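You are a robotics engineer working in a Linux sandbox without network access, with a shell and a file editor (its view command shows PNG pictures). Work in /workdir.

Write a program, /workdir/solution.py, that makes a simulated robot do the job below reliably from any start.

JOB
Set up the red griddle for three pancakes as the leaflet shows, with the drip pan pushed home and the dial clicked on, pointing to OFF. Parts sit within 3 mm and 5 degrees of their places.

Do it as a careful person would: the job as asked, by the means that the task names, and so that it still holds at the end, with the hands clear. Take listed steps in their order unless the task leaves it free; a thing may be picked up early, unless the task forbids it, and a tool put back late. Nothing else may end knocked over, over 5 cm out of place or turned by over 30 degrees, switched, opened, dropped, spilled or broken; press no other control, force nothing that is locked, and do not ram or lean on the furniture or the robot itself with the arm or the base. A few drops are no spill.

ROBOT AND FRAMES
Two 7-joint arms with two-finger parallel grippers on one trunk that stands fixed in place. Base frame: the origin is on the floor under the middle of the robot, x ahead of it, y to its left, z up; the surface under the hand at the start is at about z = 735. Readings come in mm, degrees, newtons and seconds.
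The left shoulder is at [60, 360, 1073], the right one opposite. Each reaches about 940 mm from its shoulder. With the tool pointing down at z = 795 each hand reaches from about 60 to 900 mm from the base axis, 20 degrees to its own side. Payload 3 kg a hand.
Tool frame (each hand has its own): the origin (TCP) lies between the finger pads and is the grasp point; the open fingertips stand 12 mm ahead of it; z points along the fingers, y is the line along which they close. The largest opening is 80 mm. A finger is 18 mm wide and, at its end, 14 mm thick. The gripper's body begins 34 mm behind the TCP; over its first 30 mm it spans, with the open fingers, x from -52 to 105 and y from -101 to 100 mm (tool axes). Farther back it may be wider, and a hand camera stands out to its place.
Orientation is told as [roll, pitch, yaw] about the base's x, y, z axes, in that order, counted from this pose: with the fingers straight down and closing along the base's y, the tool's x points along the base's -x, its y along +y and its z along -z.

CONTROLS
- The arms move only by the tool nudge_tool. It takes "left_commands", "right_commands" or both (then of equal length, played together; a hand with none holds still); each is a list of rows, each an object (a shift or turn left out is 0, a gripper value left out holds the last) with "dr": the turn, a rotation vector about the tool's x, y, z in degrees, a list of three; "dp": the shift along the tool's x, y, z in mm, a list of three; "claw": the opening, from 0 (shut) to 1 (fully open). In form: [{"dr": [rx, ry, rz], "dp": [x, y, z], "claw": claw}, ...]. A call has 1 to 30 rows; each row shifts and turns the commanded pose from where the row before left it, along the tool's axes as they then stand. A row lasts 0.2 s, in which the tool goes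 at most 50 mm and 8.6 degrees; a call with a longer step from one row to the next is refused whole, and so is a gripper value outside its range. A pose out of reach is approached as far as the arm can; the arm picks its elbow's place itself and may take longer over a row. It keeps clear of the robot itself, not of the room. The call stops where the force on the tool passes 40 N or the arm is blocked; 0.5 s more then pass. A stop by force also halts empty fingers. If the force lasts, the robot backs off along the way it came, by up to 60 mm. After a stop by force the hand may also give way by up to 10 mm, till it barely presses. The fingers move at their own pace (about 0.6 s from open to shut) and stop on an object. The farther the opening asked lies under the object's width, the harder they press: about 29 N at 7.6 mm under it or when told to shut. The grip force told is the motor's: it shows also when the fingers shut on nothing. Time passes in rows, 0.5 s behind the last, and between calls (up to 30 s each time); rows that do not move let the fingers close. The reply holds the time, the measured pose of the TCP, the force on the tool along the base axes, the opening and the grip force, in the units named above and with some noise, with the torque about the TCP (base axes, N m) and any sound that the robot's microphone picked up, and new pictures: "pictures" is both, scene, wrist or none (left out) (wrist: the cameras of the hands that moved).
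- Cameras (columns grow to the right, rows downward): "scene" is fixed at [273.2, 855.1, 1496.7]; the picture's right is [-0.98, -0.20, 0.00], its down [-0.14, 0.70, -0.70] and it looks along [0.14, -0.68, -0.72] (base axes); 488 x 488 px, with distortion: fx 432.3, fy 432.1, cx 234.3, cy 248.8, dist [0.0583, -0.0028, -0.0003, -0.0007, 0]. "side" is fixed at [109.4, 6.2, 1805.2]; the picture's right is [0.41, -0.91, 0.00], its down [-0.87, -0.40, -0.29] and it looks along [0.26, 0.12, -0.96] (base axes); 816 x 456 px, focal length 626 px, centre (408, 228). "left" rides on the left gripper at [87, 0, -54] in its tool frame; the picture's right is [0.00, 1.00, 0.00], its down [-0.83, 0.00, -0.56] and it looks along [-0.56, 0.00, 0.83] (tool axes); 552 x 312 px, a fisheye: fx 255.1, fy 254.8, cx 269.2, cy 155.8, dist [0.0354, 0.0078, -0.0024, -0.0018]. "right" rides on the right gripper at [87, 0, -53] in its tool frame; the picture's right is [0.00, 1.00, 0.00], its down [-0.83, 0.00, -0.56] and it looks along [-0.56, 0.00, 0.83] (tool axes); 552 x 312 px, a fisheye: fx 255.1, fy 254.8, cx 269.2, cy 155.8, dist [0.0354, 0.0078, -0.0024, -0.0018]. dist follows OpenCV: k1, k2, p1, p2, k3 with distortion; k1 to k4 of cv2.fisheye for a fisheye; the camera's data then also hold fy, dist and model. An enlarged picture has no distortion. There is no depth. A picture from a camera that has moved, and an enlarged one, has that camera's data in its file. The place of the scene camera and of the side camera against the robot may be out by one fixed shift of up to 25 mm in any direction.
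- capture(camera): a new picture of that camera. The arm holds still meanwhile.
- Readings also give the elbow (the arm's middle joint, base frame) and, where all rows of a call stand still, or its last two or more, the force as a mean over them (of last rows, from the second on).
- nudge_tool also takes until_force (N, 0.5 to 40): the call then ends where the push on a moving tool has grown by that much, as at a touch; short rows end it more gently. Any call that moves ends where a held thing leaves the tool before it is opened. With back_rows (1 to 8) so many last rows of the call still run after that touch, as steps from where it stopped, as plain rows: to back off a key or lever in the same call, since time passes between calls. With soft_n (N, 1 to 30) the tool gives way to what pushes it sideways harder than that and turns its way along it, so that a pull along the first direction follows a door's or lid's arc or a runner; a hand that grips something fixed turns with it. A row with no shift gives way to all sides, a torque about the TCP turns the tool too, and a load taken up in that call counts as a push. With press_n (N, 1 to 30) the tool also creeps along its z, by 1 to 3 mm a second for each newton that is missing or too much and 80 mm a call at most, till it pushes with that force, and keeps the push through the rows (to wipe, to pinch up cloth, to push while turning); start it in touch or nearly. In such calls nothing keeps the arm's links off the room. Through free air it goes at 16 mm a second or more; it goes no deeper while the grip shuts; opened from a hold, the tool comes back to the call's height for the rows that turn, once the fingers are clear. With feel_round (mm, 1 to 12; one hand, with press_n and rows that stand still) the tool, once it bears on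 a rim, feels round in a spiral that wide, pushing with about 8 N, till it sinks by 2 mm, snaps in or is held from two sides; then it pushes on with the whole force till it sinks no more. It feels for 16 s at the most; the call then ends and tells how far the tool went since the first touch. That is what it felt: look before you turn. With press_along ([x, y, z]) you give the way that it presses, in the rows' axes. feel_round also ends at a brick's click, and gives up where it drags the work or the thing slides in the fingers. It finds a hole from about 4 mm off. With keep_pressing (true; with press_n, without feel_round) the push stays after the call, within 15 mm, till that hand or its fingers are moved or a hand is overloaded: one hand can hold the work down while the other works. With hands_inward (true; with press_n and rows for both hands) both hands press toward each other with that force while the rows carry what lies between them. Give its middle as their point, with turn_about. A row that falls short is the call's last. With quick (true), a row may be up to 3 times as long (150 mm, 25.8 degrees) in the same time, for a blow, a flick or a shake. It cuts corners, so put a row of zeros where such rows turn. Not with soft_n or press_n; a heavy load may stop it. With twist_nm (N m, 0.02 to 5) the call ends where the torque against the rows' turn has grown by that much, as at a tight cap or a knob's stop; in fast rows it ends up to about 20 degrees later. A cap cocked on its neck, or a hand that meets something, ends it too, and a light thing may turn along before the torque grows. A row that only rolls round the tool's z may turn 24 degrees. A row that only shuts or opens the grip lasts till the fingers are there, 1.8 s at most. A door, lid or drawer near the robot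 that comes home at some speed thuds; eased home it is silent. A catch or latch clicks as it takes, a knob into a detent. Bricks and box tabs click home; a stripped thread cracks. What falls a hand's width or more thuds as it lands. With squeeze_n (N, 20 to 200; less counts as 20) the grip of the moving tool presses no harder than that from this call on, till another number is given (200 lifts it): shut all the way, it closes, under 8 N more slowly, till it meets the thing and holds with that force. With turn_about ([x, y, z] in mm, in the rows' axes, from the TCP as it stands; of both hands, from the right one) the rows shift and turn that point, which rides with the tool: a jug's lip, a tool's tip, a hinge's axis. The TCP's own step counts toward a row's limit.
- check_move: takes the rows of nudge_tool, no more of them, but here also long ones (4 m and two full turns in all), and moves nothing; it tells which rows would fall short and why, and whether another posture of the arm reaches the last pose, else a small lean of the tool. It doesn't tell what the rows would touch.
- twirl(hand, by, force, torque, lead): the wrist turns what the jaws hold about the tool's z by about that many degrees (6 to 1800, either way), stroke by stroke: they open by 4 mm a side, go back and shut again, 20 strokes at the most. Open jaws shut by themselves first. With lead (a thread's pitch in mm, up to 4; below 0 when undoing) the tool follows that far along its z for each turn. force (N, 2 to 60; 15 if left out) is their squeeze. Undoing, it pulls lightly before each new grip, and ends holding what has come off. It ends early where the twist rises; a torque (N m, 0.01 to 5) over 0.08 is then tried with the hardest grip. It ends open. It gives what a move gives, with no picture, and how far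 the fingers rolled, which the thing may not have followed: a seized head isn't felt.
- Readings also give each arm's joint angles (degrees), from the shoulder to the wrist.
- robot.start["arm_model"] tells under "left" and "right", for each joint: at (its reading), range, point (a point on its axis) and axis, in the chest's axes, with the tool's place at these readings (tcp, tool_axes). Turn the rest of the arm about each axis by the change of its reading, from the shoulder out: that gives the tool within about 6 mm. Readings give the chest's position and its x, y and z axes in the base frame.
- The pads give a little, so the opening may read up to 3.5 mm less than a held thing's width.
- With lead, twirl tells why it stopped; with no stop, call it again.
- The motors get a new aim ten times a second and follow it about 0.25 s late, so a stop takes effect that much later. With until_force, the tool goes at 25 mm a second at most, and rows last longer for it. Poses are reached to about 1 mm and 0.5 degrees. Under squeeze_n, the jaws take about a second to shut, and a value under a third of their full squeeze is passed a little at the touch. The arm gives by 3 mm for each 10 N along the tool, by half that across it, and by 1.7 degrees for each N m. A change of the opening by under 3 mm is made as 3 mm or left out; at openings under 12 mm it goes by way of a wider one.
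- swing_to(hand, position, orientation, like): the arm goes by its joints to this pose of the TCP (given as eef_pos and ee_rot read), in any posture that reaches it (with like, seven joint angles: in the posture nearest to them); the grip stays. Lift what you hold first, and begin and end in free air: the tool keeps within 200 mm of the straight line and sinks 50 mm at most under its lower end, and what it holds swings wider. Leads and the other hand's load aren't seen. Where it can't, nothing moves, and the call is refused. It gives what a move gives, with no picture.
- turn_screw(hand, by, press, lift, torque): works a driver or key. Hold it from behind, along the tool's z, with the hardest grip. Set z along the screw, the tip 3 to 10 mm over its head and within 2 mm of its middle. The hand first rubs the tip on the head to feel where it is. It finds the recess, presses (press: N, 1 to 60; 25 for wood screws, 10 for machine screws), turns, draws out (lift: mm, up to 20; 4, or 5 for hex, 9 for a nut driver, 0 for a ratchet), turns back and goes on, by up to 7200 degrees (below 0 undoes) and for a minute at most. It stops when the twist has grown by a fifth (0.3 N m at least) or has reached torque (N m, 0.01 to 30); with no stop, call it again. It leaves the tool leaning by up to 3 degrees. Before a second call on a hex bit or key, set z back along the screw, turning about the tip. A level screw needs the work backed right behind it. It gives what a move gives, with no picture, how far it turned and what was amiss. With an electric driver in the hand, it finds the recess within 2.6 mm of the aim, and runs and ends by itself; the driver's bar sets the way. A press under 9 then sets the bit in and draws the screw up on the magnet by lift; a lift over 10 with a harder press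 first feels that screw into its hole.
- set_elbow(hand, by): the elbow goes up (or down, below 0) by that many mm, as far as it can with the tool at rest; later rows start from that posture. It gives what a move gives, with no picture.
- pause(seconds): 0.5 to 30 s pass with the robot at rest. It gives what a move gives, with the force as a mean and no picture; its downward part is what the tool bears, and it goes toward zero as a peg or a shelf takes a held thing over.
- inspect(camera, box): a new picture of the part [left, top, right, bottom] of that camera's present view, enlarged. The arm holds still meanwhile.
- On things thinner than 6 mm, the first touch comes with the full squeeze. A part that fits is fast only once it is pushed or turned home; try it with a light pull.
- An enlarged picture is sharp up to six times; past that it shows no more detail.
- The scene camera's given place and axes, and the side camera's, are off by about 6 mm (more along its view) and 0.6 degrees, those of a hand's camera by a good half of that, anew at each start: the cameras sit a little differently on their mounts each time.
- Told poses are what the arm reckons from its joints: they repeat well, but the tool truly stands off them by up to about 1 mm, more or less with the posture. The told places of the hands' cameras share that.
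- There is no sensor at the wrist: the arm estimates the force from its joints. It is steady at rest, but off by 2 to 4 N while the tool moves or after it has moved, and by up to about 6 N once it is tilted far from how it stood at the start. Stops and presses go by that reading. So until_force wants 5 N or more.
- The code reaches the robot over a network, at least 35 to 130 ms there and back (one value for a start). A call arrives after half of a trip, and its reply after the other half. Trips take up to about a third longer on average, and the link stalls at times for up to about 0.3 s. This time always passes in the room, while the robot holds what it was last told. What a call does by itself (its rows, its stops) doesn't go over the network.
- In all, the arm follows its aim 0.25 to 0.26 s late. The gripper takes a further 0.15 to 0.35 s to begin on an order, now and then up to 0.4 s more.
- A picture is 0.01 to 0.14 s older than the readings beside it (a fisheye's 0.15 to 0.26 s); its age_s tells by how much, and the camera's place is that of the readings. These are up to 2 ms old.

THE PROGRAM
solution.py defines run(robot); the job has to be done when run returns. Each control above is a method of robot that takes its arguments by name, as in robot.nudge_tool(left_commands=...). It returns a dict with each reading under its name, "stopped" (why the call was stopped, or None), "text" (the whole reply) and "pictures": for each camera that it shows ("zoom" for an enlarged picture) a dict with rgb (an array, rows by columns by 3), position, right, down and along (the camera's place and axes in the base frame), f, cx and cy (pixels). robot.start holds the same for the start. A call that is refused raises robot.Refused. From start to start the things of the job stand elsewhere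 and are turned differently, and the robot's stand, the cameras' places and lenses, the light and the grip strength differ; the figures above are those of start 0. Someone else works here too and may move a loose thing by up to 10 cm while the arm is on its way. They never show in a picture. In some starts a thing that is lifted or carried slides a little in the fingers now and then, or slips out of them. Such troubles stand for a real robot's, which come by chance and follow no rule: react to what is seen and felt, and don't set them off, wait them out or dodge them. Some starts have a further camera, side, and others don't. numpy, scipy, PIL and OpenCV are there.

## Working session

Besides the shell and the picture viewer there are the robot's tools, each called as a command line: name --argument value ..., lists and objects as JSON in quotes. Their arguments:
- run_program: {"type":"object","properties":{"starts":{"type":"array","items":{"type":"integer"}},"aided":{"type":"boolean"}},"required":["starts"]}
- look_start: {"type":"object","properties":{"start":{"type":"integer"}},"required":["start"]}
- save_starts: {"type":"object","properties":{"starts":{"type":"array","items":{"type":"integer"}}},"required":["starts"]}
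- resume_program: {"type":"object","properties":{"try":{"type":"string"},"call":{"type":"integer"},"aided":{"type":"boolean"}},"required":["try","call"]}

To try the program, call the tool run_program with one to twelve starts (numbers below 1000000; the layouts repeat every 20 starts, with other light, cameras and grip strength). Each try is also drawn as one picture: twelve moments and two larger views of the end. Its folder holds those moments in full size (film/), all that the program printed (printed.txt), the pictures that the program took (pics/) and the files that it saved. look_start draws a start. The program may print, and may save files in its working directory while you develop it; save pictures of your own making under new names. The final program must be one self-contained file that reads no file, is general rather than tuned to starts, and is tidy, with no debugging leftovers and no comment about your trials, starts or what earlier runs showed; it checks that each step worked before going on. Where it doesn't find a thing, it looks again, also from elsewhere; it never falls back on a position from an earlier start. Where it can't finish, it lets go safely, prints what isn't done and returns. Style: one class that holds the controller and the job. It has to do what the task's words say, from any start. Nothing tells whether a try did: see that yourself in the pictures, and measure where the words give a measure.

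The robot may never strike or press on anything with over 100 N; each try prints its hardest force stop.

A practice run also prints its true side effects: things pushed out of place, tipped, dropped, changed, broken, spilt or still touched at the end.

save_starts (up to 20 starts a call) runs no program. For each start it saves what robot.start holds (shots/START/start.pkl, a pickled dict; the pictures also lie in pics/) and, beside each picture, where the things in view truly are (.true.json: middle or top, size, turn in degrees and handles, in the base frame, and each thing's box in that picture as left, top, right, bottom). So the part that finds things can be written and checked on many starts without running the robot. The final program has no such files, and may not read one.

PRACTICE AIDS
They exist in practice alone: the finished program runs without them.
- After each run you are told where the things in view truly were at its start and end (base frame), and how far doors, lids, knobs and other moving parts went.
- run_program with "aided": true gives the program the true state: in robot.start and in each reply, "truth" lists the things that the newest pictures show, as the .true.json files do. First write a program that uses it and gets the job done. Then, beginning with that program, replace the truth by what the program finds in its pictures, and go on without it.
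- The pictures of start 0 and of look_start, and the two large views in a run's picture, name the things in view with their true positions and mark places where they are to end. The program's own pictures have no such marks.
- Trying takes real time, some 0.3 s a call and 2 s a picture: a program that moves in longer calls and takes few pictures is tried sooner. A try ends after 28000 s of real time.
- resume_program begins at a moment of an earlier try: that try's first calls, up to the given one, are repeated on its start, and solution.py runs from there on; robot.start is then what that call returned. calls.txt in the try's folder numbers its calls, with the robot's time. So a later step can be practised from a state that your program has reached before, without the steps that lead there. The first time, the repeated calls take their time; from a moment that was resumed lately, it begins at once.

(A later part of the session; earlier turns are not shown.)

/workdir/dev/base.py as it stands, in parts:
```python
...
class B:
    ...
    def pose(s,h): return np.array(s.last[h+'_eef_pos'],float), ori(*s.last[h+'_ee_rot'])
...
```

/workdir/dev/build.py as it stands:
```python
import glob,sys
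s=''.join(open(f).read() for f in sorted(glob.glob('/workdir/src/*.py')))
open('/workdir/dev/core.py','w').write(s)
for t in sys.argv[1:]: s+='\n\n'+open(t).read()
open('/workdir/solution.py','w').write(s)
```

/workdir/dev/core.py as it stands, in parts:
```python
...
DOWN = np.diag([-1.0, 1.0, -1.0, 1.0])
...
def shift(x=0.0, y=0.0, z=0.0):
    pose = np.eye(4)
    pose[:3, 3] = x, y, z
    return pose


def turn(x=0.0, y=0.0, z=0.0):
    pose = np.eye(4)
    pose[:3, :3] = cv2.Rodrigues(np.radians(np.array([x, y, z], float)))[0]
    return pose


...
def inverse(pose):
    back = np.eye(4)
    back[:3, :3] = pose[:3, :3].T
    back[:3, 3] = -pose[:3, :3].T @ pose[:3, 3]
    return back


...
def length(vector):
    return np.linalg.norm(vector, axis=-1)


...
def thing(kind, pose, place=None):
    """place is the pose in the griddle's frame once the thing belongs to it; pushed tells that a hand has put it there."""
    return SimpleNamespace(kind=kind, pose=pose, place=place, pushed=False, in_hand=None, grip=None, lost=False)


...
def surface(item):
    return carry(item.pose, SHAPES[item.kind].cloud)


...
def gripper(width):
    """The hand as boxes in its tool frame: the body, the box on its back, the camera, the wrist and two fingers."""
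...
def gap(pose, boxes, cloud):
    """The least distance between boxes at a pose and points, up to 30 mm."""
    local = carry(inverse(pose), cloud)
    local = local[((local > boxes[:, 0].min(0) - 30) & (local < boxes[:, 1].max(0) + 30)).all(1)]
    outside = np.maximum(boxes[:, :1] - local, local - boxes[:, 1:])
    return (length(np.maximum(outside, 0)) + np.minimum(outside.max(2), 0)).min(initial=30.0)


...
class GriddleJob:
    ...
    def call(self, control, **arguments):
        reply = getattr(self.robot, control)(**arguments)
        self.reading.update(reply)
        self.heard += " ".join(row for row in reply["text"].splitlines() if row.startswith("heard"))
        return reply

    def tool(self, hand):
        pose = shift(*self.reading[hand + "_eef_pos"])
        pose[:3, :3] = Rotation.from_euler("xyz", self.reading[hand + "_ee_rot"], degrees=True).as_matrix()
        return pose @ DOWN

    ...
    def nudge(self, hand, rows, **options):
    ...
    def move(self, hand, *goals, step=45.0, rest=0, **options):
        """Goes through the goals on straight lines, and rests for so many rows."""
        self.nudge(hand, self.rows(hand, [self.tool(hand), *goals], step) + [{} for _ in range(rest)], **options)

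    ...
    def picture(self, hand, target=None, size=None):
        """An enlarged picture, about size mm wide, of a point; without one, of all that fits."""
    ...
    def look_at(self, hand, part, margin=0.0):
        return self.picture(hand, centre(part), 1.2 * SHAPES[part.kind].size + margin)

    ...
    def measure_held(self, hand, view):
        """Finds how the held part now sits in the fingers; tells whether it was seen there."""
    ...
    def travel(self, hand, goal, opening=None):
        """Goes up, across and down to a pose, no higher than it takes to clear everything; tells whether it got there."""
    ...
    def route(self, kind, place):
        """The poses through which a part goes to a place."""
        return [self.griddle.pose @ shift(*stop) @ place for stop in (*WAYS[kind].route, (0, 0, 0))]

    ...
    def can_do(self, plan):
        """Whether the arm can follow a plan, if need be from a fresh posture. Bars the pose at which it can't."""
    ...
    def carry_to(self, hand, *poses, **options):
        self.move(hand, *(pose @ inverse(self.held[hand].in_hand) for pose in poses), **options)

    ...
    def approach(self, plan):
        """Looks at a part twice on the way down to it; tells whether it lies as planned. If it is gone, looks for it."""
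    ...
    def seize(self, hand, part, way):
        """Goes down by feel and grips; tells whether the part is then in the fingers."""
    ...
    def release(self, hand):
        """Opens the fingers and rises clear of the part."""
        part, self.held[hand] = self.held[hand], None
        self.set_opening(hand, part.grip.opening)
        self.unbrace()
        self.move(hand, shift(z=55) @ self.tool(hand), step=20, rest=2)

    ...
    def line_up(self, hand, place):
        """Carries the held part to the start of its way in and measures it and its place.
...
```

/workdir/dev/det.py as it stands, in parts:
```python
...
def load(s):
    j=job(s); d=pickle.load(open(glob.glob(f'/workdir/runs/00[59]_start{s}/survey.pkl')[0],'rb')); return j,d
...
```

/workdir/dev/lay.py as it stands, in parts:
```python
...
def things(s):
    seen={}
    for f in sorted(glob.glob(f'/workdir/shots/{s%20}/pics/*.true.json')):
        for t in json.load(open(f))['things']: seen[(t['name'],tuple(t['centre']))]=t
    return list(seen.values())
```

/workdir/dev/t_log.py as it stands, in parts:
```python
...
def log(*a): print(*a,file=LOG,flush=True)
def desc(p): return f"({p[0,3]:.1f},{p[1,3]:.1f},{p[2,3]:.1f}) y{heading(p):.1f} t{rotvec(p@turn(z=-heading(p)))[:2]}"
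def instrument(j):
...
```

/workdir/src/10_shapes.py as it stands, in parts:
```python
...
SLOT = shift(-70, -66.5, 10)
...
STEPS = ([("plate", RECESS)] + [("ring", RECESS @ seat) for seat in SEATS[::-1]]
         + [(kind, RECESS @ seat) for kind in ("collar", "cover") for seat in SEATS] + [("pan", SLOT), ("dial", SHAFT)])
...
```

View /tmp/a.png

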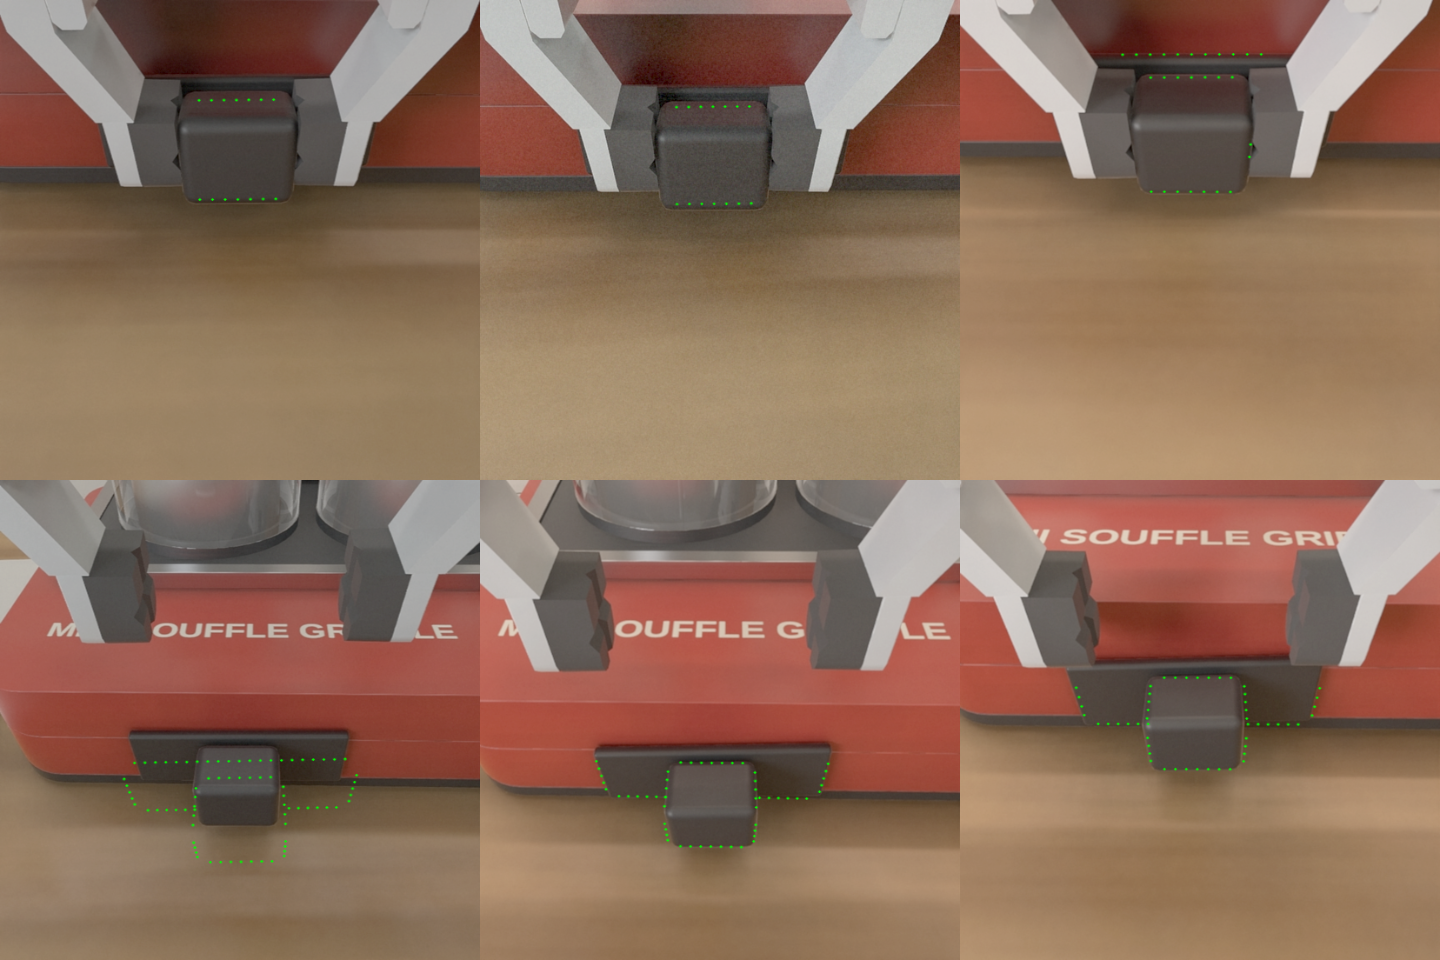

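```bash
cd /workdir
cat > dev/t_res.py <<'E'
import glob
def rebuild(robot,run,view):
    V=pickle.load(open(glob.glob(f'/workdir/runs/{run}*/views.pkl')[0],'rb')); s=int(run.split('start')[1])
    s0=pickle.load(open(f'/workdir/shots/{s%20}/start.pkl','rb'))
    j=GriddleJob(SimpleNamespace(start=s0)); now=dict(robot.start)
    class R:
        start=s0
        def __getattr__(self,k): return getattr(robot,k)
    j.robot=R(); j.reading.update(now)
    for v in V[:view+1]: j.mount_error[v.hand]=v.me
    j.things=[thing(*t) for t in V[view].things]; j.griddle=j.things[0]
    for t in j.things[1:]:
        if t.place is not None: t.place=min((p for k,p in STEPS if k==t.kind),key=lambda p:length((p-t.place)[:3,3])); t.pushed=True
    instrument(j); return j
def at_call(robot):
    """Rebuilds the job from the first logged view after the resumed call; /workdir/dev/resume.txt lists run names by start."""
    for line in open('/workdir/dev/resume.txt').read().split('\n'):
        if line.strip():
            run,view=line.split(); return rebuild(robot,run,int(view))
def truth(j,name): return [(t['centre'],t['yaw'],t['tilt']) for t in j.reading.get('truth') or [] if name in t['name']]
def run(robot):
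    try: experiment(robot)
    except Exception: log(traceback.format_exc()); print('CRASH')
    pickle.dump(VIEWS,open('views.pkl','wb'))
E
cat > dev/t_x.py <<'E'
def experiment(robot):
    j=at_call(robot); part=[t for t in j.things if t.kind=='pan'][0]
    plan=j.plan(part,SLOT); h=plan.hand; j.can_do(plan); j.approach(plan); j.seize(h,part,plan.grip); j.line_up(h,SLOT)
    tip=j.griddle.pose@shift(-118,103,31)@turn(y=-25)@turn(z=90)@DOWN@shift(z=-12)
    log('gaps',[(t.kind,round(gap(tip,gripper(0),surface(t)),1)) for t in j.things])
    j.travel('left',shift(z=50)@tip,0); j.move('left',tip,step=6,until_force=8); log('down',j.stopped)
    j.move('left',j.griddle.pose@shift(y=-12)@inverse(j.griddle.pose)@tip,step=2,until_force=5)
    log('brace at',desc(inverse(j.griddle.pose)@j.tool('left')@shift(z=12)@DOWN),j.reading['left_contact_force'])
    j.call('capture',camera='scene')
    def st(): 
        g=j.griddle.pose[:3,:3]
        return f"at {(inverse(j.griddle.pose@SLOT)@part.pose)[:3,3]} F {np.array(j.reading[h+'_contact_force'])@g} L {np.array(j.reading['left_contact_force'])@g}"
    j.carry_to(h,*j.route('pan',SLOT)[:-1],step=15,rest=2)
    for dx,dz in [(0,0),(1.5,0),(-1.5,0),(0,1.5),(0,-1.5),(0,3),(0,-3),(3,0),(-3,0)]:
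        j.carry_to(h,j.griddle.pose@shift(dx,-75,dz)@SLOT,step=4,rest=2)
        j.carry_to(h,j.griddle.pose@shift(dx,-58,dz)@SLOT,step=2.5,rest=2,until_force=22)
        log((dx,dz),bool(j.stopped),st())
        j.carry_to(h,j.griddle.pose@shift(dx,-76,dz)@SLOT,step=2.5,rest=2)
        j.measure_held(h,j.look_at(h,part)); log('   ',truth(j,'red gr'),truth(j,'drip'))
    j.carry_to(h,j.griddle.pose@shift(0,-72,0)@SLOT,step=4,rest=2)
    y=-72
    for d in [2]*8+[8]*6+[2]*8:
        y+=d; j.nudge(h,[{'dp':(j.griddle.pose[:3,1]*d@j.tool(h)[:3,:3]).tolist()},{},{}]); log(y,st())
        if j.stopped: break
    j.look_at(h,part); log('   ',truth(j,'red gr'),truth(j,'drip'))
    j.release(h); j.look_at(h,part,10); j.picture(h); log('   ',truth(j,'red gr'),truth(j,'drip'))
E
echo "014_start3 87" > dev/resume.txt; python3 dev/build.py dev/t_log.py dev/t_res.py dev/t_x.py; sed -n '218,223p' runs/014_start3/calls.txt | cut -c1-150
```

```text
218 379.2 s nudge_tool
219 380.8 s nudge_tool
220 380.9 s inspect
221 381.2 s check_move
222 387.9 s nudge_tool
223 389.1 s nudge_tool
```

resume_program --try "014_start3" --call 220 --aided true

```text
start 3: the program ran to its end; ended at 504 s after 81 calls; force stops 0; side effects: griddle base is still touched; picture: runs/015_start3/film.png
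truly, at the start (base frame, mm): red griddle middle [518.0, 165.0, 765.0], turned -95.0 degrees; griddle plate middle [545.0, 598.0, 758.0], turned 12.0 degrees; pancake ring middle [353.0, 352.0, 761.0], turned -126.0 degrees; paper collar middle [336.0, 52.0, 761.0], turned -179.0 degrees; steam cover middle [278.0, -274.0, 785.0], turned 131.0 degrees; pancake ring middle [459.0, 392.0, 763.0], turned 78.0 degrees; paper collar middle [445.0, -132.0, 769.0], turned -90.0 degrees; steam cover middle [478.0, -241.0, 788.0], turned 151.0 degrees; pancake ring middle [550.0, 425.0, 763.0], turned -90.0 degrees; paper collar middle [582.0, -66.0, 769.0], turned -87.0 degrees; steam cover middle [589.0, -273.0, 785.0], turned 179.0 degrees; drip pan middle [329.0, -62.0, 754.0], turned 130.0 degrees; heat dial middle [515.0, -47.0, 752.0], turned -65.0 degrees; beater whisk middle [685.0, -361.0, 819.0], turned -90.0 degrees; whisk rack middle [685.0, -395.0, 800.0], turned -90.0 degrees; beater whisk middle [685.0, -429.0, 819.0], turned -90.0 degrees
truly, at the end (base frame, mm): red griddle middle [518.0, 165.0, 765.0], turned -95.0 degrees; griddle plate middle [549.0, 162.0, 796.0], turned -95.0 degrees; pancake ring middle [553.0, 249.0, 806.0], turned -71.0 degrees; paper collar middle [537.0, 76.0, 812.0], turned 175.0 degrees; steam cover middle [545.0, 162.0, 831.0], turned 125.0 degrees; pancake ring middle [544.0, 163.0, 806.0], turned 73.0 degrees; paper collar middle [544.0, 163.0, 812.0], turned -50.0 degrees; steam cover middle [553.0, 248.0, 831.0], turned 145.0 degrees; pancake ring middle [537.0, 77.0, 806.0], turned -95.0 degrees; paper collar middle [554.0, 249.0, 812.0], turned -75.0 degrees; steam cover middle [536.0, 77.0, 831.0], turned -141.0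 degrees; drip pan middle [457.0, 241.0, 756.0], turned -95.0 degrees; heat dial middle [515.0, -47.0, 752.0], turned -65.0 degrees; leaflet middle [763.0, 266.0, 868.0], turned -92.0 degrees; white prep board middle [445.0, 493.0, 739.0], turned -90.0 degrees; white prep board middle [445.0, -143.0, 739.0], turned -90.0 degrees
```

```bash
cd /workdir; cat runs/015_start3/log.txt | tail -80; cat dev/t_x.py
```

```text
  plan call 0 2s right cost 3.1 at (244.3,-166.9,5.9) y-135.0 t[0. 0.] grip 0 yaw 220 lean 0 spot False
   confirm v0 True [1.20 1.16 1.20] d (0.8,0.3,-0.3) y0.1 t[0.6 0.4] z5.6 lean 0.7 
   confirm v1 True [1.12 1.12 1.09] d (0.4,-0.1,0.9) y0.3 t[-0.5 -0.3] z6.5 lean 0.1 
  seize -> True w25.9 F[ 1.2 -0.5 -0.7] J[21, 26, 19, 144, -38, 14, -145]
   held v2 True [1.27] d (0.1,-1.5,0.6) y-0.2 t[-0.6 -0. ]
   base v3 True [1.10] d (-0.4,-0.9,0.4) y0.4 t[0. 0.] z0.4
gaps [('griddle', np.float64(4.6)), ('leaflet', np.float64(18.7)), ('pan', np.float64(30.0)), ('collar', np.float64(30.0)), ('plate', np.float64(-0.5)), ('ring', np.float64(30.0)), ('ring', np.float64(2.3)), ('ring', np.float64(30.0)), ('collar', np.float64(4.7)), ('cover', np.float64(30.0)), ('dial', np.float64(30.0)), ('cover', np.float64(-2.7)), ('cover', np.float64(30.0)), ('collar', np.float64(30.0))]
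down None
   ! call 15 t412.2 nudge_tool TOUCH 
brace at (-118.1,100.1,31.3) y90.0 t[ -0.2 -24.8] [0.3, 0.5, -0.4]
(0, 0) False at [ -0.4 -63.2  -1.1] F [  0.7 -11.3  -1.5] L [-0.4  0.2 -0.4]
   held v4 True [1.22] d (-0.0,-0.4,1.0) y-0.0 t[ 1.6 -0.1]
    [([518.0, 165.0, 765.0], -95.0, 0)] [([387.0, 246.0, 758.0], -95.0, 0)]
(1.5, 0) False at [  0.7 -63.9  -0.3] F [ -0.4 -10.5  -0.3] L [-0.5 -0.  -0.4]
   held v5 True [1.28] d (0.7,-0.5,-0.4) y-0.6 t[-1.2 -0.4]
    [([518.0, 165.0, 765.0], -95.0, 0)] [([389.0, 243.0, 756.0], -94.0, 1)]
(-1.5, 0) False at [ -1.  -63.   -0.9] F [  7.5 -10.2   1.3] L [-0.6  2.5 -0.6]
   held v6 True [1.28] d (-0.4,0.1,-0.0) y0.3 t[0.1 0.3]
    [([518.0, 165.0, 765.0], -95.0, 0)] [([389.0, 249.0, 756.0], -94.0, 0)]
(0, 1.5) False at [ -0.5 -67.5   1.2] F [  1.6 -18.    1.3] L [-0.2  3.9 -0.7]
   held v7 True [1.30] d (0.1,0.2,-0.1) y-0.2 t[0.2 0. ]
    [([519.0, 165.0, 765.0], -95.0, 0)] [([390.0, 246.0, 758.0], -94.0, 1)]
(0, -1.5) False at [ -0.  -63.   -1.3] F [ 5.4 -9.7  0.1] L [-0.5  3.7 -0.7]
   held v8 True [1.28] d (-0.7,0.0,0.3) y0.5 t[ 0.8 -0. ]
    [([518.0, 165.0, 765.0], -95.0, 0)] [([387.0, 246.0, 754.0], -94.0, 1)]
(0, 3) False at [ -1.2 -68.    3.6] F [ -0.  -16.7   0.3] L [-0.8  1.4 -0.8]
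   held v9 True [1.35] d (0.8,0.0,0.0) y-0.4 t[-0.8 -0.3]
    [([518.0, 165.0, 765.0], -95.0, 0)] [([390.0, 244.0, 759.0], -95.0, 1)]
(0, -3) False at [  0.3 -62.7  -1.8] F [ 2.3 -8.3  2.1] L [-0.3  1.3 -0.6]
   held v10 True [1.33] d (-0.7,0.1,0.5) y0.4 t[0.9 0.2]
    [([518.0, 165.0, 765.0], -95.0, 0)] [([387.0, 247.0, 752.0], -94.0, 0)]
(3, 0) False at [  0.9 -63.9   0.7] F [ -4.3 -10.6  -1.4] L [-0.2  1.1 -0.4]
   held v11 True [1.25] d (0.1,0.1,-0.1) y-0.0 t[0.4 0.2]
    [([518.0, 165.0, 765.0], -95.0, 0)] [([388.0, 240.0, 755.0], -95.0, 1)]
(-3, 0) False at [ -1.8 -63.5  -0.6] F [  5.  -12.3   3.2] L [-0.4  1.7 -0.8]
   held v12 True [1.28] d (-0.0,-0.0,0.3) y0.1 t[-0.2 -0.2]
    [([518.0, 165.0, 765.0], -95.0, 0)] [([389.0, 250.0, 756.0], -95.0, 2)]
-70 at [  0.6 -71.    0. ] F [-0.5  0.1 -0.8] L [-0.1  0.6 -0.5]
-68 at [ -0.2 -68.4   0.2] F [-0.2 -0.4 -0.1] L [-0.3  0.7 -0.4]
-66 at [ -0.  -67.3  -0.1] F [-1.  -0.6  0. ] L [-0.2  0.6 -0.5]
-64 at [  0.3 -64.2   0.9] F [-1.7 -0.3  0.6] L [-0.2  0.4 -0.6]
-62 at [  0.1 -64.1   0.9] F [-1.  -4.4  1. ] L [-0.2  0.9 -0.6]
-60 at [  0.1 -64.1   0.9] F [-0.5 -7.1  1.4] L [-0.3  1.1 -0.5]
-58 at [ -0.4 -62.9   0.6] F [-0.3 -9.6  1.6] L [-0.4  1.3 -0.7]
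-56 at [ -0.5 -62.7   0.7] F [ -0.5 -11.7   1.1] L [-0.2  1.7 -0.8]
-48 at [ -0.9 -57.4   0.8] F [  0.6 -17.8   2.1] L [-0.3  2.3 -1.1]
-40 at [ -1.  -49.4   0.3] F [  1.6 -16.4   2.3] L [-0.3  2.4 -1.1]
-32 at [ -0.6 -40.6   0.6] F [  2.5 -16.    1.8] L [-0.4  2.6 -1.1]
-24 at [ -0.7 -33.    0.4] F [  3.6 -16.    2.1] L [-0.5  2.6 -1. ]
-16 at [ -0.6 -25.2   0.6] F [  3.5 -15.4   2.7] L [-0.4  2.5 -0.9]
-8 at [ -0.6 -16.7   0.2] F [  3.2 -15.3   2.5] L [-0.3  2.8 -1.1]
-6 at [ -0.8 -14.7   0.2] F [  3.7 -15.2   2.6] L [-0.5  2.7 -1.1]
-4 at [ -0.7 -12.8   0.3] F [  3.9 -15.5   2.7] L [-0.4  2.8 -1. ]
-2 at [ -1.  -10.8   0.1] F [  3.6 -16.5   3.2] L [-0.5  2.9 -1.1]
0 at [-0.7 -8.8  0.3] F [  3.7 -16.5   3.1] L [-0.4  3.  -1.2]
2 at [-0.6 -7.1 -0.1] F [  3.3 -16.4   3.4] L [-0.4  3.  -1.2]
4 at [-1.  -4.9  0.3] F [  3.1 -16.1   2.8] L [-0.4  3.1 -1.2]
6 at [-0.9 -3.3  0. ] F [  2.9 -16.3   3. ] L [-0.5  3.1 -1.2]
8 at [-0.8 -0.9 -0. ] F [  3.5 -16.1   2.8] L [-0.5  3.3 -1.3]
    [([518.0, 165.0, 765.0], -95.0, 0)] [([457.0, 241.0, 755.0], -95.0, 2)]
    [([518.0, 165.0, 765.0], -95.0, 0)] [([457.0, 241.0, 756.0], -95.0, 2)]
def experiment(robot):
    j=at_call(robot); part=[t for t in j.things if t.kind=='pan'][0]
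    plan=j.plan(part,SLOT); h=plan.hand; j.can_do(plan); j.approach(plan); j.seize(h,part,plan.grip); j.line_up(h,SLOT)
    tip=j.griddle.pose@shift(-118,103,31)@turn(y=-25)@turn(z=90)@DOWN@shift(z=-12)
    log('gaps',[(t.kind,round(gap(tip,gripper(0),surface(t)),1)) for t in j.things])
    j.travel('left',shift(z=50)@tip,0); j.move('left',tip,step=6,until_force=8); log('down',j.stopped)
    j.move('left',j.griddle.pose@shift(y=-12)@inverse(j.griddle.pose)@tip,step=2,until_force=5)
    log('brace at',desc(inverse(j.griddle.pose)@j.tool('left')@shift(z=12)@DOWN),j.reading['left_contact_force'])
    j.call('capture',camera='scene')
    def st(): 
        g=j.griddle.pose[:3,:3]
        return f"at {(inverse(j.griddle.pose@SLOT)@part.pose)[:3,3]} F {np.array(j.reading[h+'_contact_force'])@g} L {np.array(j.reading['left_contact_force'])@g}"
    j.carry_to(h,*j.route('pan',SLOT)[:-1],step=15,rest=2)
    for dx,dz in [(0,0),(1.5,0),(-1.5,0),(0,1.5),(0,-1.5),(0,3),(0,-3),(3,0),(-3,0)]:
        j.carry_to(h,j.griddle.pose@shift(dx,-75,dz)@SLOT,step=4,rest=2)
        j.carry_to(h,j.griddle.pose@shift(dx,-58,dz)@SLOT,step=2.5,rest=2,until_force=22)
        log((dx,dz),bool(j.stopped),st())
        j.carry_to(h,j.griddle.pose@shift(dx,-76,dz)@SLOT,step=2.5,rest=2)
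        j.measure_held(h,j.look_at(h,part)); log('   ',truth(j,'red gr'),truth(j,'drip'))
    j.carry_to(h,j.griddle.pose@shift(0,-72,0)@SLOT,step=4,rest=2)
    y=-72
    for d in [2]*8+[8]*6+[2]*8:
        y+=d; j.nudge(h,[{'dp':(j.griddle.pose[:3,1]*d@j.tool(h)[:3,:3]).tolist()},{},{}]); log(y,st())
        if j.stopped: break
    j.look_at(h,part); log('   ',truth(j,'red gr'),truth(j,'drip'))
    j.release(h); j.look_at(h,part,10); j.picture(h); log('   ',truth(j,'red gr'),truth(j,'drip'))
```

```bash
cd /workdir; wc -l src/*.py; cat src/00_head.py
```

```text
  267 src/00_head.py
  103 src/10_shapes.py
  139 src/20_arm.py
  243 src/30_camera.py
  163 src/40_find.py
  141 src/45_survey.py
  125 src/50_plan.py
  226 src/60_handle.py
 1407 total
"""Sets up the red pancake griddle in the order of its leaflet.

Parts are found by fitting edge models to enlarged hand-camera pictures. Each one is looked at again
before it is gripped, measured in the fingers next to its place, set down by feel and checked afterwards.
A part that is moved or slips out is searched for again, and stood up if it has fallen over.
Lengths are mm, angles degrees, poses 4 x 4 matrices in the base frame. A part's own frame has its
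origin under its middle, z up, and y toward the back of the griddle once it is in place.
"""
from types import SimpleNamespace

import cv2
import numpy as np
from scipy.optimize import least_squares
from scipy.spatial.transform import Rotation
from scipy.stats import theilslopes

HANDS = ("left", "right")
SIDE = {"left": 1, "right": -1}
DOWN = np.diag([-1.0, 1.0, -1.0, 1.0])
UP = np.array([0.0, 0.0, 1.0])
OPENING = 80.0
TABLE = 735.0
BOARD = 8.0
CELL, LAYER, PAD = 3.0, 6.0, 50
PAIRS = [(0, 0), (1, 1), (2, 2), (0, 1), (0, 2), (1, 2)]
NEVER = 1000.0
SURE = 0.62
UPSET = 22.0


def other(hand):
    return HANDS[1 - HANDS.index(hand)]


def shift(x=0.0, y=0.0, z=0.0):
    pose = np.eye(4)
    pose[:3, 3] = x, y, z
    return pose


def turn(x=0.0, y=0.0, z=0.0):
    pose = np.eye(4)
    pose[:3, :3] = cv2.Rodrigues(np.radians(np.array([x, y, z], float)))[0]
    return pose


def carry(pose, points):
    return np.asarray(points, float) @ pose[:3, :3].T + pose[:3, 3]


def inverse(pose):
    back = np.eye(4)
    back[:3, :3] = pose[:3, :3].T
    back[:3, 3] = -pose[:3, :3].T @ pose[:3, 3]
    return back


def rotvec(pose):
    return Rotation.from_matrix(pose[:3, :3]).as_rotvec(degrees=True)


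def length(vector):
    return np.linalg.norm(vector, axis=-1)


def wrap(angle):
    return (angle + 180.0) % 360.0 - 180.0


def heading(pose):
    """The turn about the vertical that is left when the pose's lean is taken out."""
    return np.degrees(np.arctan2(pose[1, 0] - pose[0, 1], pose[0, 0] + pose[1, 1]))


def lean(pose):
    return np.degrees(np.arccos(np.clip(pose[2, 2], -1, 1)))


def displaced(pose, step, pivot):
    """The pose shifted by step[:3] and turned by step[3:] about a point, all in base axes."""
    return shift(*(pivot + step[:3])) @ turn(*step[3:6]) @ shift(*-pivot) @ pose


def levelled(pose):
    return shift(*pose[:3, 3]) @ turn(z=heading(pose))


def raised(pose, level):
    return shift(z=max(0.0, level - pose[2, 3])) @ pose


def angle_between(a, b):
    return np.degrees(np.arccos(np.clip(((a[:3, :3] * b[:3, :3]).sum() - 1) / 2, -1, 1)))


# An edge is a list of rows: point, tangent, way to the darker side (zero if unknown), 1 for a thin dark line,
# and the side from which it has to be seen (zero for any).
def line(a, b, darker=(0, 0, 0), thin=0, facing=(0, 0, 0), step=5.0):
    a, b = np.array(a, float), np.array(b, float)
    count = max(3, int(length(b - a) / step))
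    points = a + (np.arange(count)[:, None] + 0.5) / count * (b - a)
    return np.c_[points, np.tile([*(b - a) / length(b - a), *darker, thin, *facing], (count, 1))]


def circle(radius, z, darker=0, facing=0, x=0.0, y=0.0, count=48):
    """darker and facing are -1 for the inside and 1 for the outside."""
    angle = (np.arange(count) + 0.5) * 2 * np.pi / count
    out = np.c_[np.cos(angle), np.sin(angle), np.zeros(count)]
    return np.c_[out * radius + [x, y, z], np.cross(UP, out), out * darker, np.zeros(count), out * facing]


def frame(half_x, half_y, z, darker=0, facing=0, y=0.0, corner=5.0, step=5.0):
    """The four sides of a level rectangle, without its corners."""
    sides = []
    for out in np.array([(0, -1, 0), (0, 1, 0), (-1, 0, 0), (1, 0, 0)]):
        middle = out * (half_x, half_y, 0) + (0, y, z)
        along = np.cross(UP, out) * (half_x - corner, half_y - corner, 0)
        sides.append(line(middle - along, middle + along, out * darker, facing=out * facing, step=step))
    return np.vstack(sides)


def silhouette(low, high, darker, eye):
    """The edges that a box shows against what is behind it; darker is 1 if the box is the darker."""
    middle, half = np.add(high, low) / 2, np.subtract(high, low) / 2
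    sides = []
    for along in np.eye(3)[half > 3]:
        a, b = np.roll(along, 1), np.roll(along, 2)
        for p, q in ((a, b), (a, -b), (-a, b), (-a, -b)):
            point, reach = middle + (p + q) * half, along * (half - 2)
            if ((eye - point) @ p > 0) != ((eye - point) @ q > 0):
                sides.append(line(point - reach, point + reach, -darker * (p + q), step=3))
    return sides


def block(low, high, step=6.0):
    """Points on the faces of a box."""
    axes = [np.linspace(a, b, int((b - a) / step) + 2) for a, b in zip(low, high)]
    points = np.stack(np.meshgrid(*axes), -1).reshape(-1, 3)
    return points[((points == low) | (points == high)).any(1)]


def lathe(*profile):
    """Points on a round surface through the pairs of radius and height."""
    levels = np.vstack([np.linspace(a, b, int(length(np.subtract(b, a)) / 6) + 2) for a, b in zip(profile, profile[1:])])
    return np.vstack([circle(radius, z, count=int(radius * 1.2) + 1)[:, :3] for radius, z in levels])


def grip(at, opening, width, slant=0.0, cost=0.0, shut=0.0, back=0.0):
    """A way to hold a part. The fingers close along the y of the pose at, with the camera at its -x; slant leans the hand
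    to that side. They go from opening toward shut and should stop at width."""
    return SimpleNamespace(pose=at @ turn(y=-slant) @ DOWN @ shift(z=-back), opening=opening, width=width, cost=cost, shut=shut)


def all_round(at, opening, width, shut=0.0):
    """Grips with the fingertips from every side of the line along which they close, for a part that has fallen over."""
    return [grip(at, opening, width, slant, shut=shut, back=5) for slant in range(0, 360, 10)]


def shape(edges, cloud, pivot, boxes=(), tubes=(), outlines=(), blocks=(), dark=(), mark=None, typical=0.8, yaw_step=0,
          tilts=(), grips=(), turning=(), keyed=False, reversible=False):
    """boxes (low, high) and tubes (radius, low, high, closed) hide what is behind them. outlines (radius, low, high,
    darker) and blocks (low, high, darker) have edges that depend on the view. dark are points that look nearly black,
    mark the edges to spot it by, typical the share of its edges that pictures show. yaw_step is 0 if its edges are
    round. tilts are the ways it may lie after a fall, and turning the grips for those. A keyed part has to face one way."""
    cloud = np.vstack(cloud)
    low, high = cloud.min(0), cloud.max(0)
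    spins = [turn(z=spin) for spin in range(0, 360, 360 if yaw_step else 15)]
    flipped = [shift(z=high[2]) @ turn(x=180) @ spin for spin in spins if reversible]
    return SimpleNamespace(edges=np.vstack(edges), cloud=cloud, pivot=pivot * UP, boxes=np.reshape(boxes, (-1, 2, 3)).astype(float),
                           tubes=tubes, outlines=outlines, blocks=blocks, dark=np.reshape(dark, (-1, 3)), mark=mark,
                           typical=typical, yaw_step=yaw_step, tilts=tilts, grips=grips, keyed=keyed,
                           turning=[way for way in turning if gap(way.pose, gripper(way.opening), cloud) > 1],
                           spins=spins[:1] if keyed else spins, symmetries=spins + flipped,
                           bounds=np.array([[low, high]]), centre=(low + high) / 2, size=length(high - low))


def thing(kind, pose, place=None):
    """place is the pose in the griddle's frame once the thing belongs to it; pushed tells that a hand has put it there."""
    return SimpleNamespace(kind=kind, pose=pose, place=place, pushed=False, in_hand=None, grip=None, lost=False)


def plan_of(cost, part, hand=None, grip=None, spin=None, place=None, spot=None):
    """The part, seen as turned by spin, is gripped and taken to a place in the griddle's frame or to a spot on the table."""
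    return SimpleNamespace(cost=cost, part=part, hand=hand, grip=grip, spin=spin, place=place, spot=spot)


def centre(item):
    return carry(item.pose, SHAPES[item.kind].centre)


def surface(item):
    return carry(item.pose, SHAPES[item.kind].cloud)


def alike(a, b):
    """Whether two sightings of one kind of part are about the same."""
    model = SHAPES[a.kind]
    return length(centre(a) - centre(b)) < 20 and min(angle_between(a.pose @ spin, b.pose) for spin in model.symmetries) < 40


def standing(kind, pose):
    """The pose moved so that the part's middle is over the origin and its lowest point at height 0."""
    model = SHAPES[kind]
    return shift(*-carry(pose, model.centre)[:2], -carry(pose, model.cloud)[:, 2].min()) @ pose


def hover(part, way, room):
    """The pose of a grip, raised till the fingertips are so far over the part's top."""
    pose = part.pose @ way.pose
    return shift(z=surface(part)[:, 2].max() + room - lowest(pose, gripper(way.opening)[5:]).min()) @ pose


def landing(kind, in_hand, opening):
    """The most upright pose in which a part that is held like this can stand with the hand clear of the table."""
    hanging = DOWN @ in_hand
    axis = np.cross(hanging[:3, 2], UP)
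    for angle in np.linspace(lean(hanging), 0, int(lean(hanging) / 4) + 2):
        pose = standing(kind, turn(*axis * angle / (length(axis) + 1e-9)) @ hanging)
        heights = lowest(pose @ inverse(in_hand), gripper(opening))
        if heights[:5].min() > BOARD + 4 and heights.min() > 1:
            break
    return pose


def gripper(width):
    """The hand as boxes in its tool frame: the body, the box on its back, the camera, the wrist and two fingers."""
    boxes = [[(-26, -101, -100), (26, 101, -34)], [(-52, -21, -82), (-25, 21, -47)], [(25, -8, -90), (75, 8, -58)],
             [(72, -22, -76), (106, 22, -38)], [(-46, -46, -260), (46, 46, -100)]]
    for half, inner, outer, low, high in ((12, 15, 26, -36, -26), (11, 9, 25, -26, -16), (10, 4, 19, -16, -7), (9, 0, 14, -7, 12)):
        for s in (-1, 1):
            ys = sorted((s * (width / 2 + inner), s * (width / 2 + outer)))
            boxes.append([(-half, ys[0], low), (half, ys[1], high)])
    return np.array(boxes, float)


def gap(pose, boxes, cloud):
    """The least distance between boxes at a pose and points, up to 30 mm."""
    local = carry(inverse(pose), cloud)
    local = local[((local > boxes[:, 0].min(0) - 30) & (local < boxes[:, 1].max(0) + 30)).all(1)]
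    outside = np.maximum(boxes[:, :1] - local, local - boxes[:, 1:])
    return (length(np.maximum(outside, 0)) + np.minimum(outside.max(2), 0)).min(initial=30.0)


def lowest(pose, boxes):
    return (boxes * pose[2, :3]).min(1).sum(1) + pose[2, 3]


def crosses(start, end, boxes, tubes=()):
    """Which of the rays from the points start to the point end pass through a box or a tube's wall."""
    way = end - start
    way = np.where(abs(way) < 1e-9, 1e-9, way)
    limits = (boxes[:, :, None] - start) / way
    enter, leave = limits.min(1).max(2), limits.max(1).min(2)
    hit = ((enter < leave) & (leave > 0) & (enter < 1)).any(0)
    a, b, c = (way[:, :2] ** 2).sum(1), (way[:, :2] * start[:, :2]).sum(1), (start[:, :2] ** 2).sum(1)
    for radius, low, high, closed in tubes:
        root = b * b - a * (c - radius ** 2)
        near, far = ((-b + s * np.sqrt(np.maximum(root, 0))) / a for s in (-1, 1))
        first, last = np.sort([(low - start[:, 2]) / way[:, 2], (high - start[:, 2]) / way[:, 2]], axis=0)
        first = np.maximum(first, 0)
        if closed:
            hit |= (root > 0) & (np.maximum(near, first) < np.minimum(far, last))
        else:
            hit |= (root > 0) & (((near > first) & (near < last)) | ((far > first) & (far < last)))
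    return hit
```

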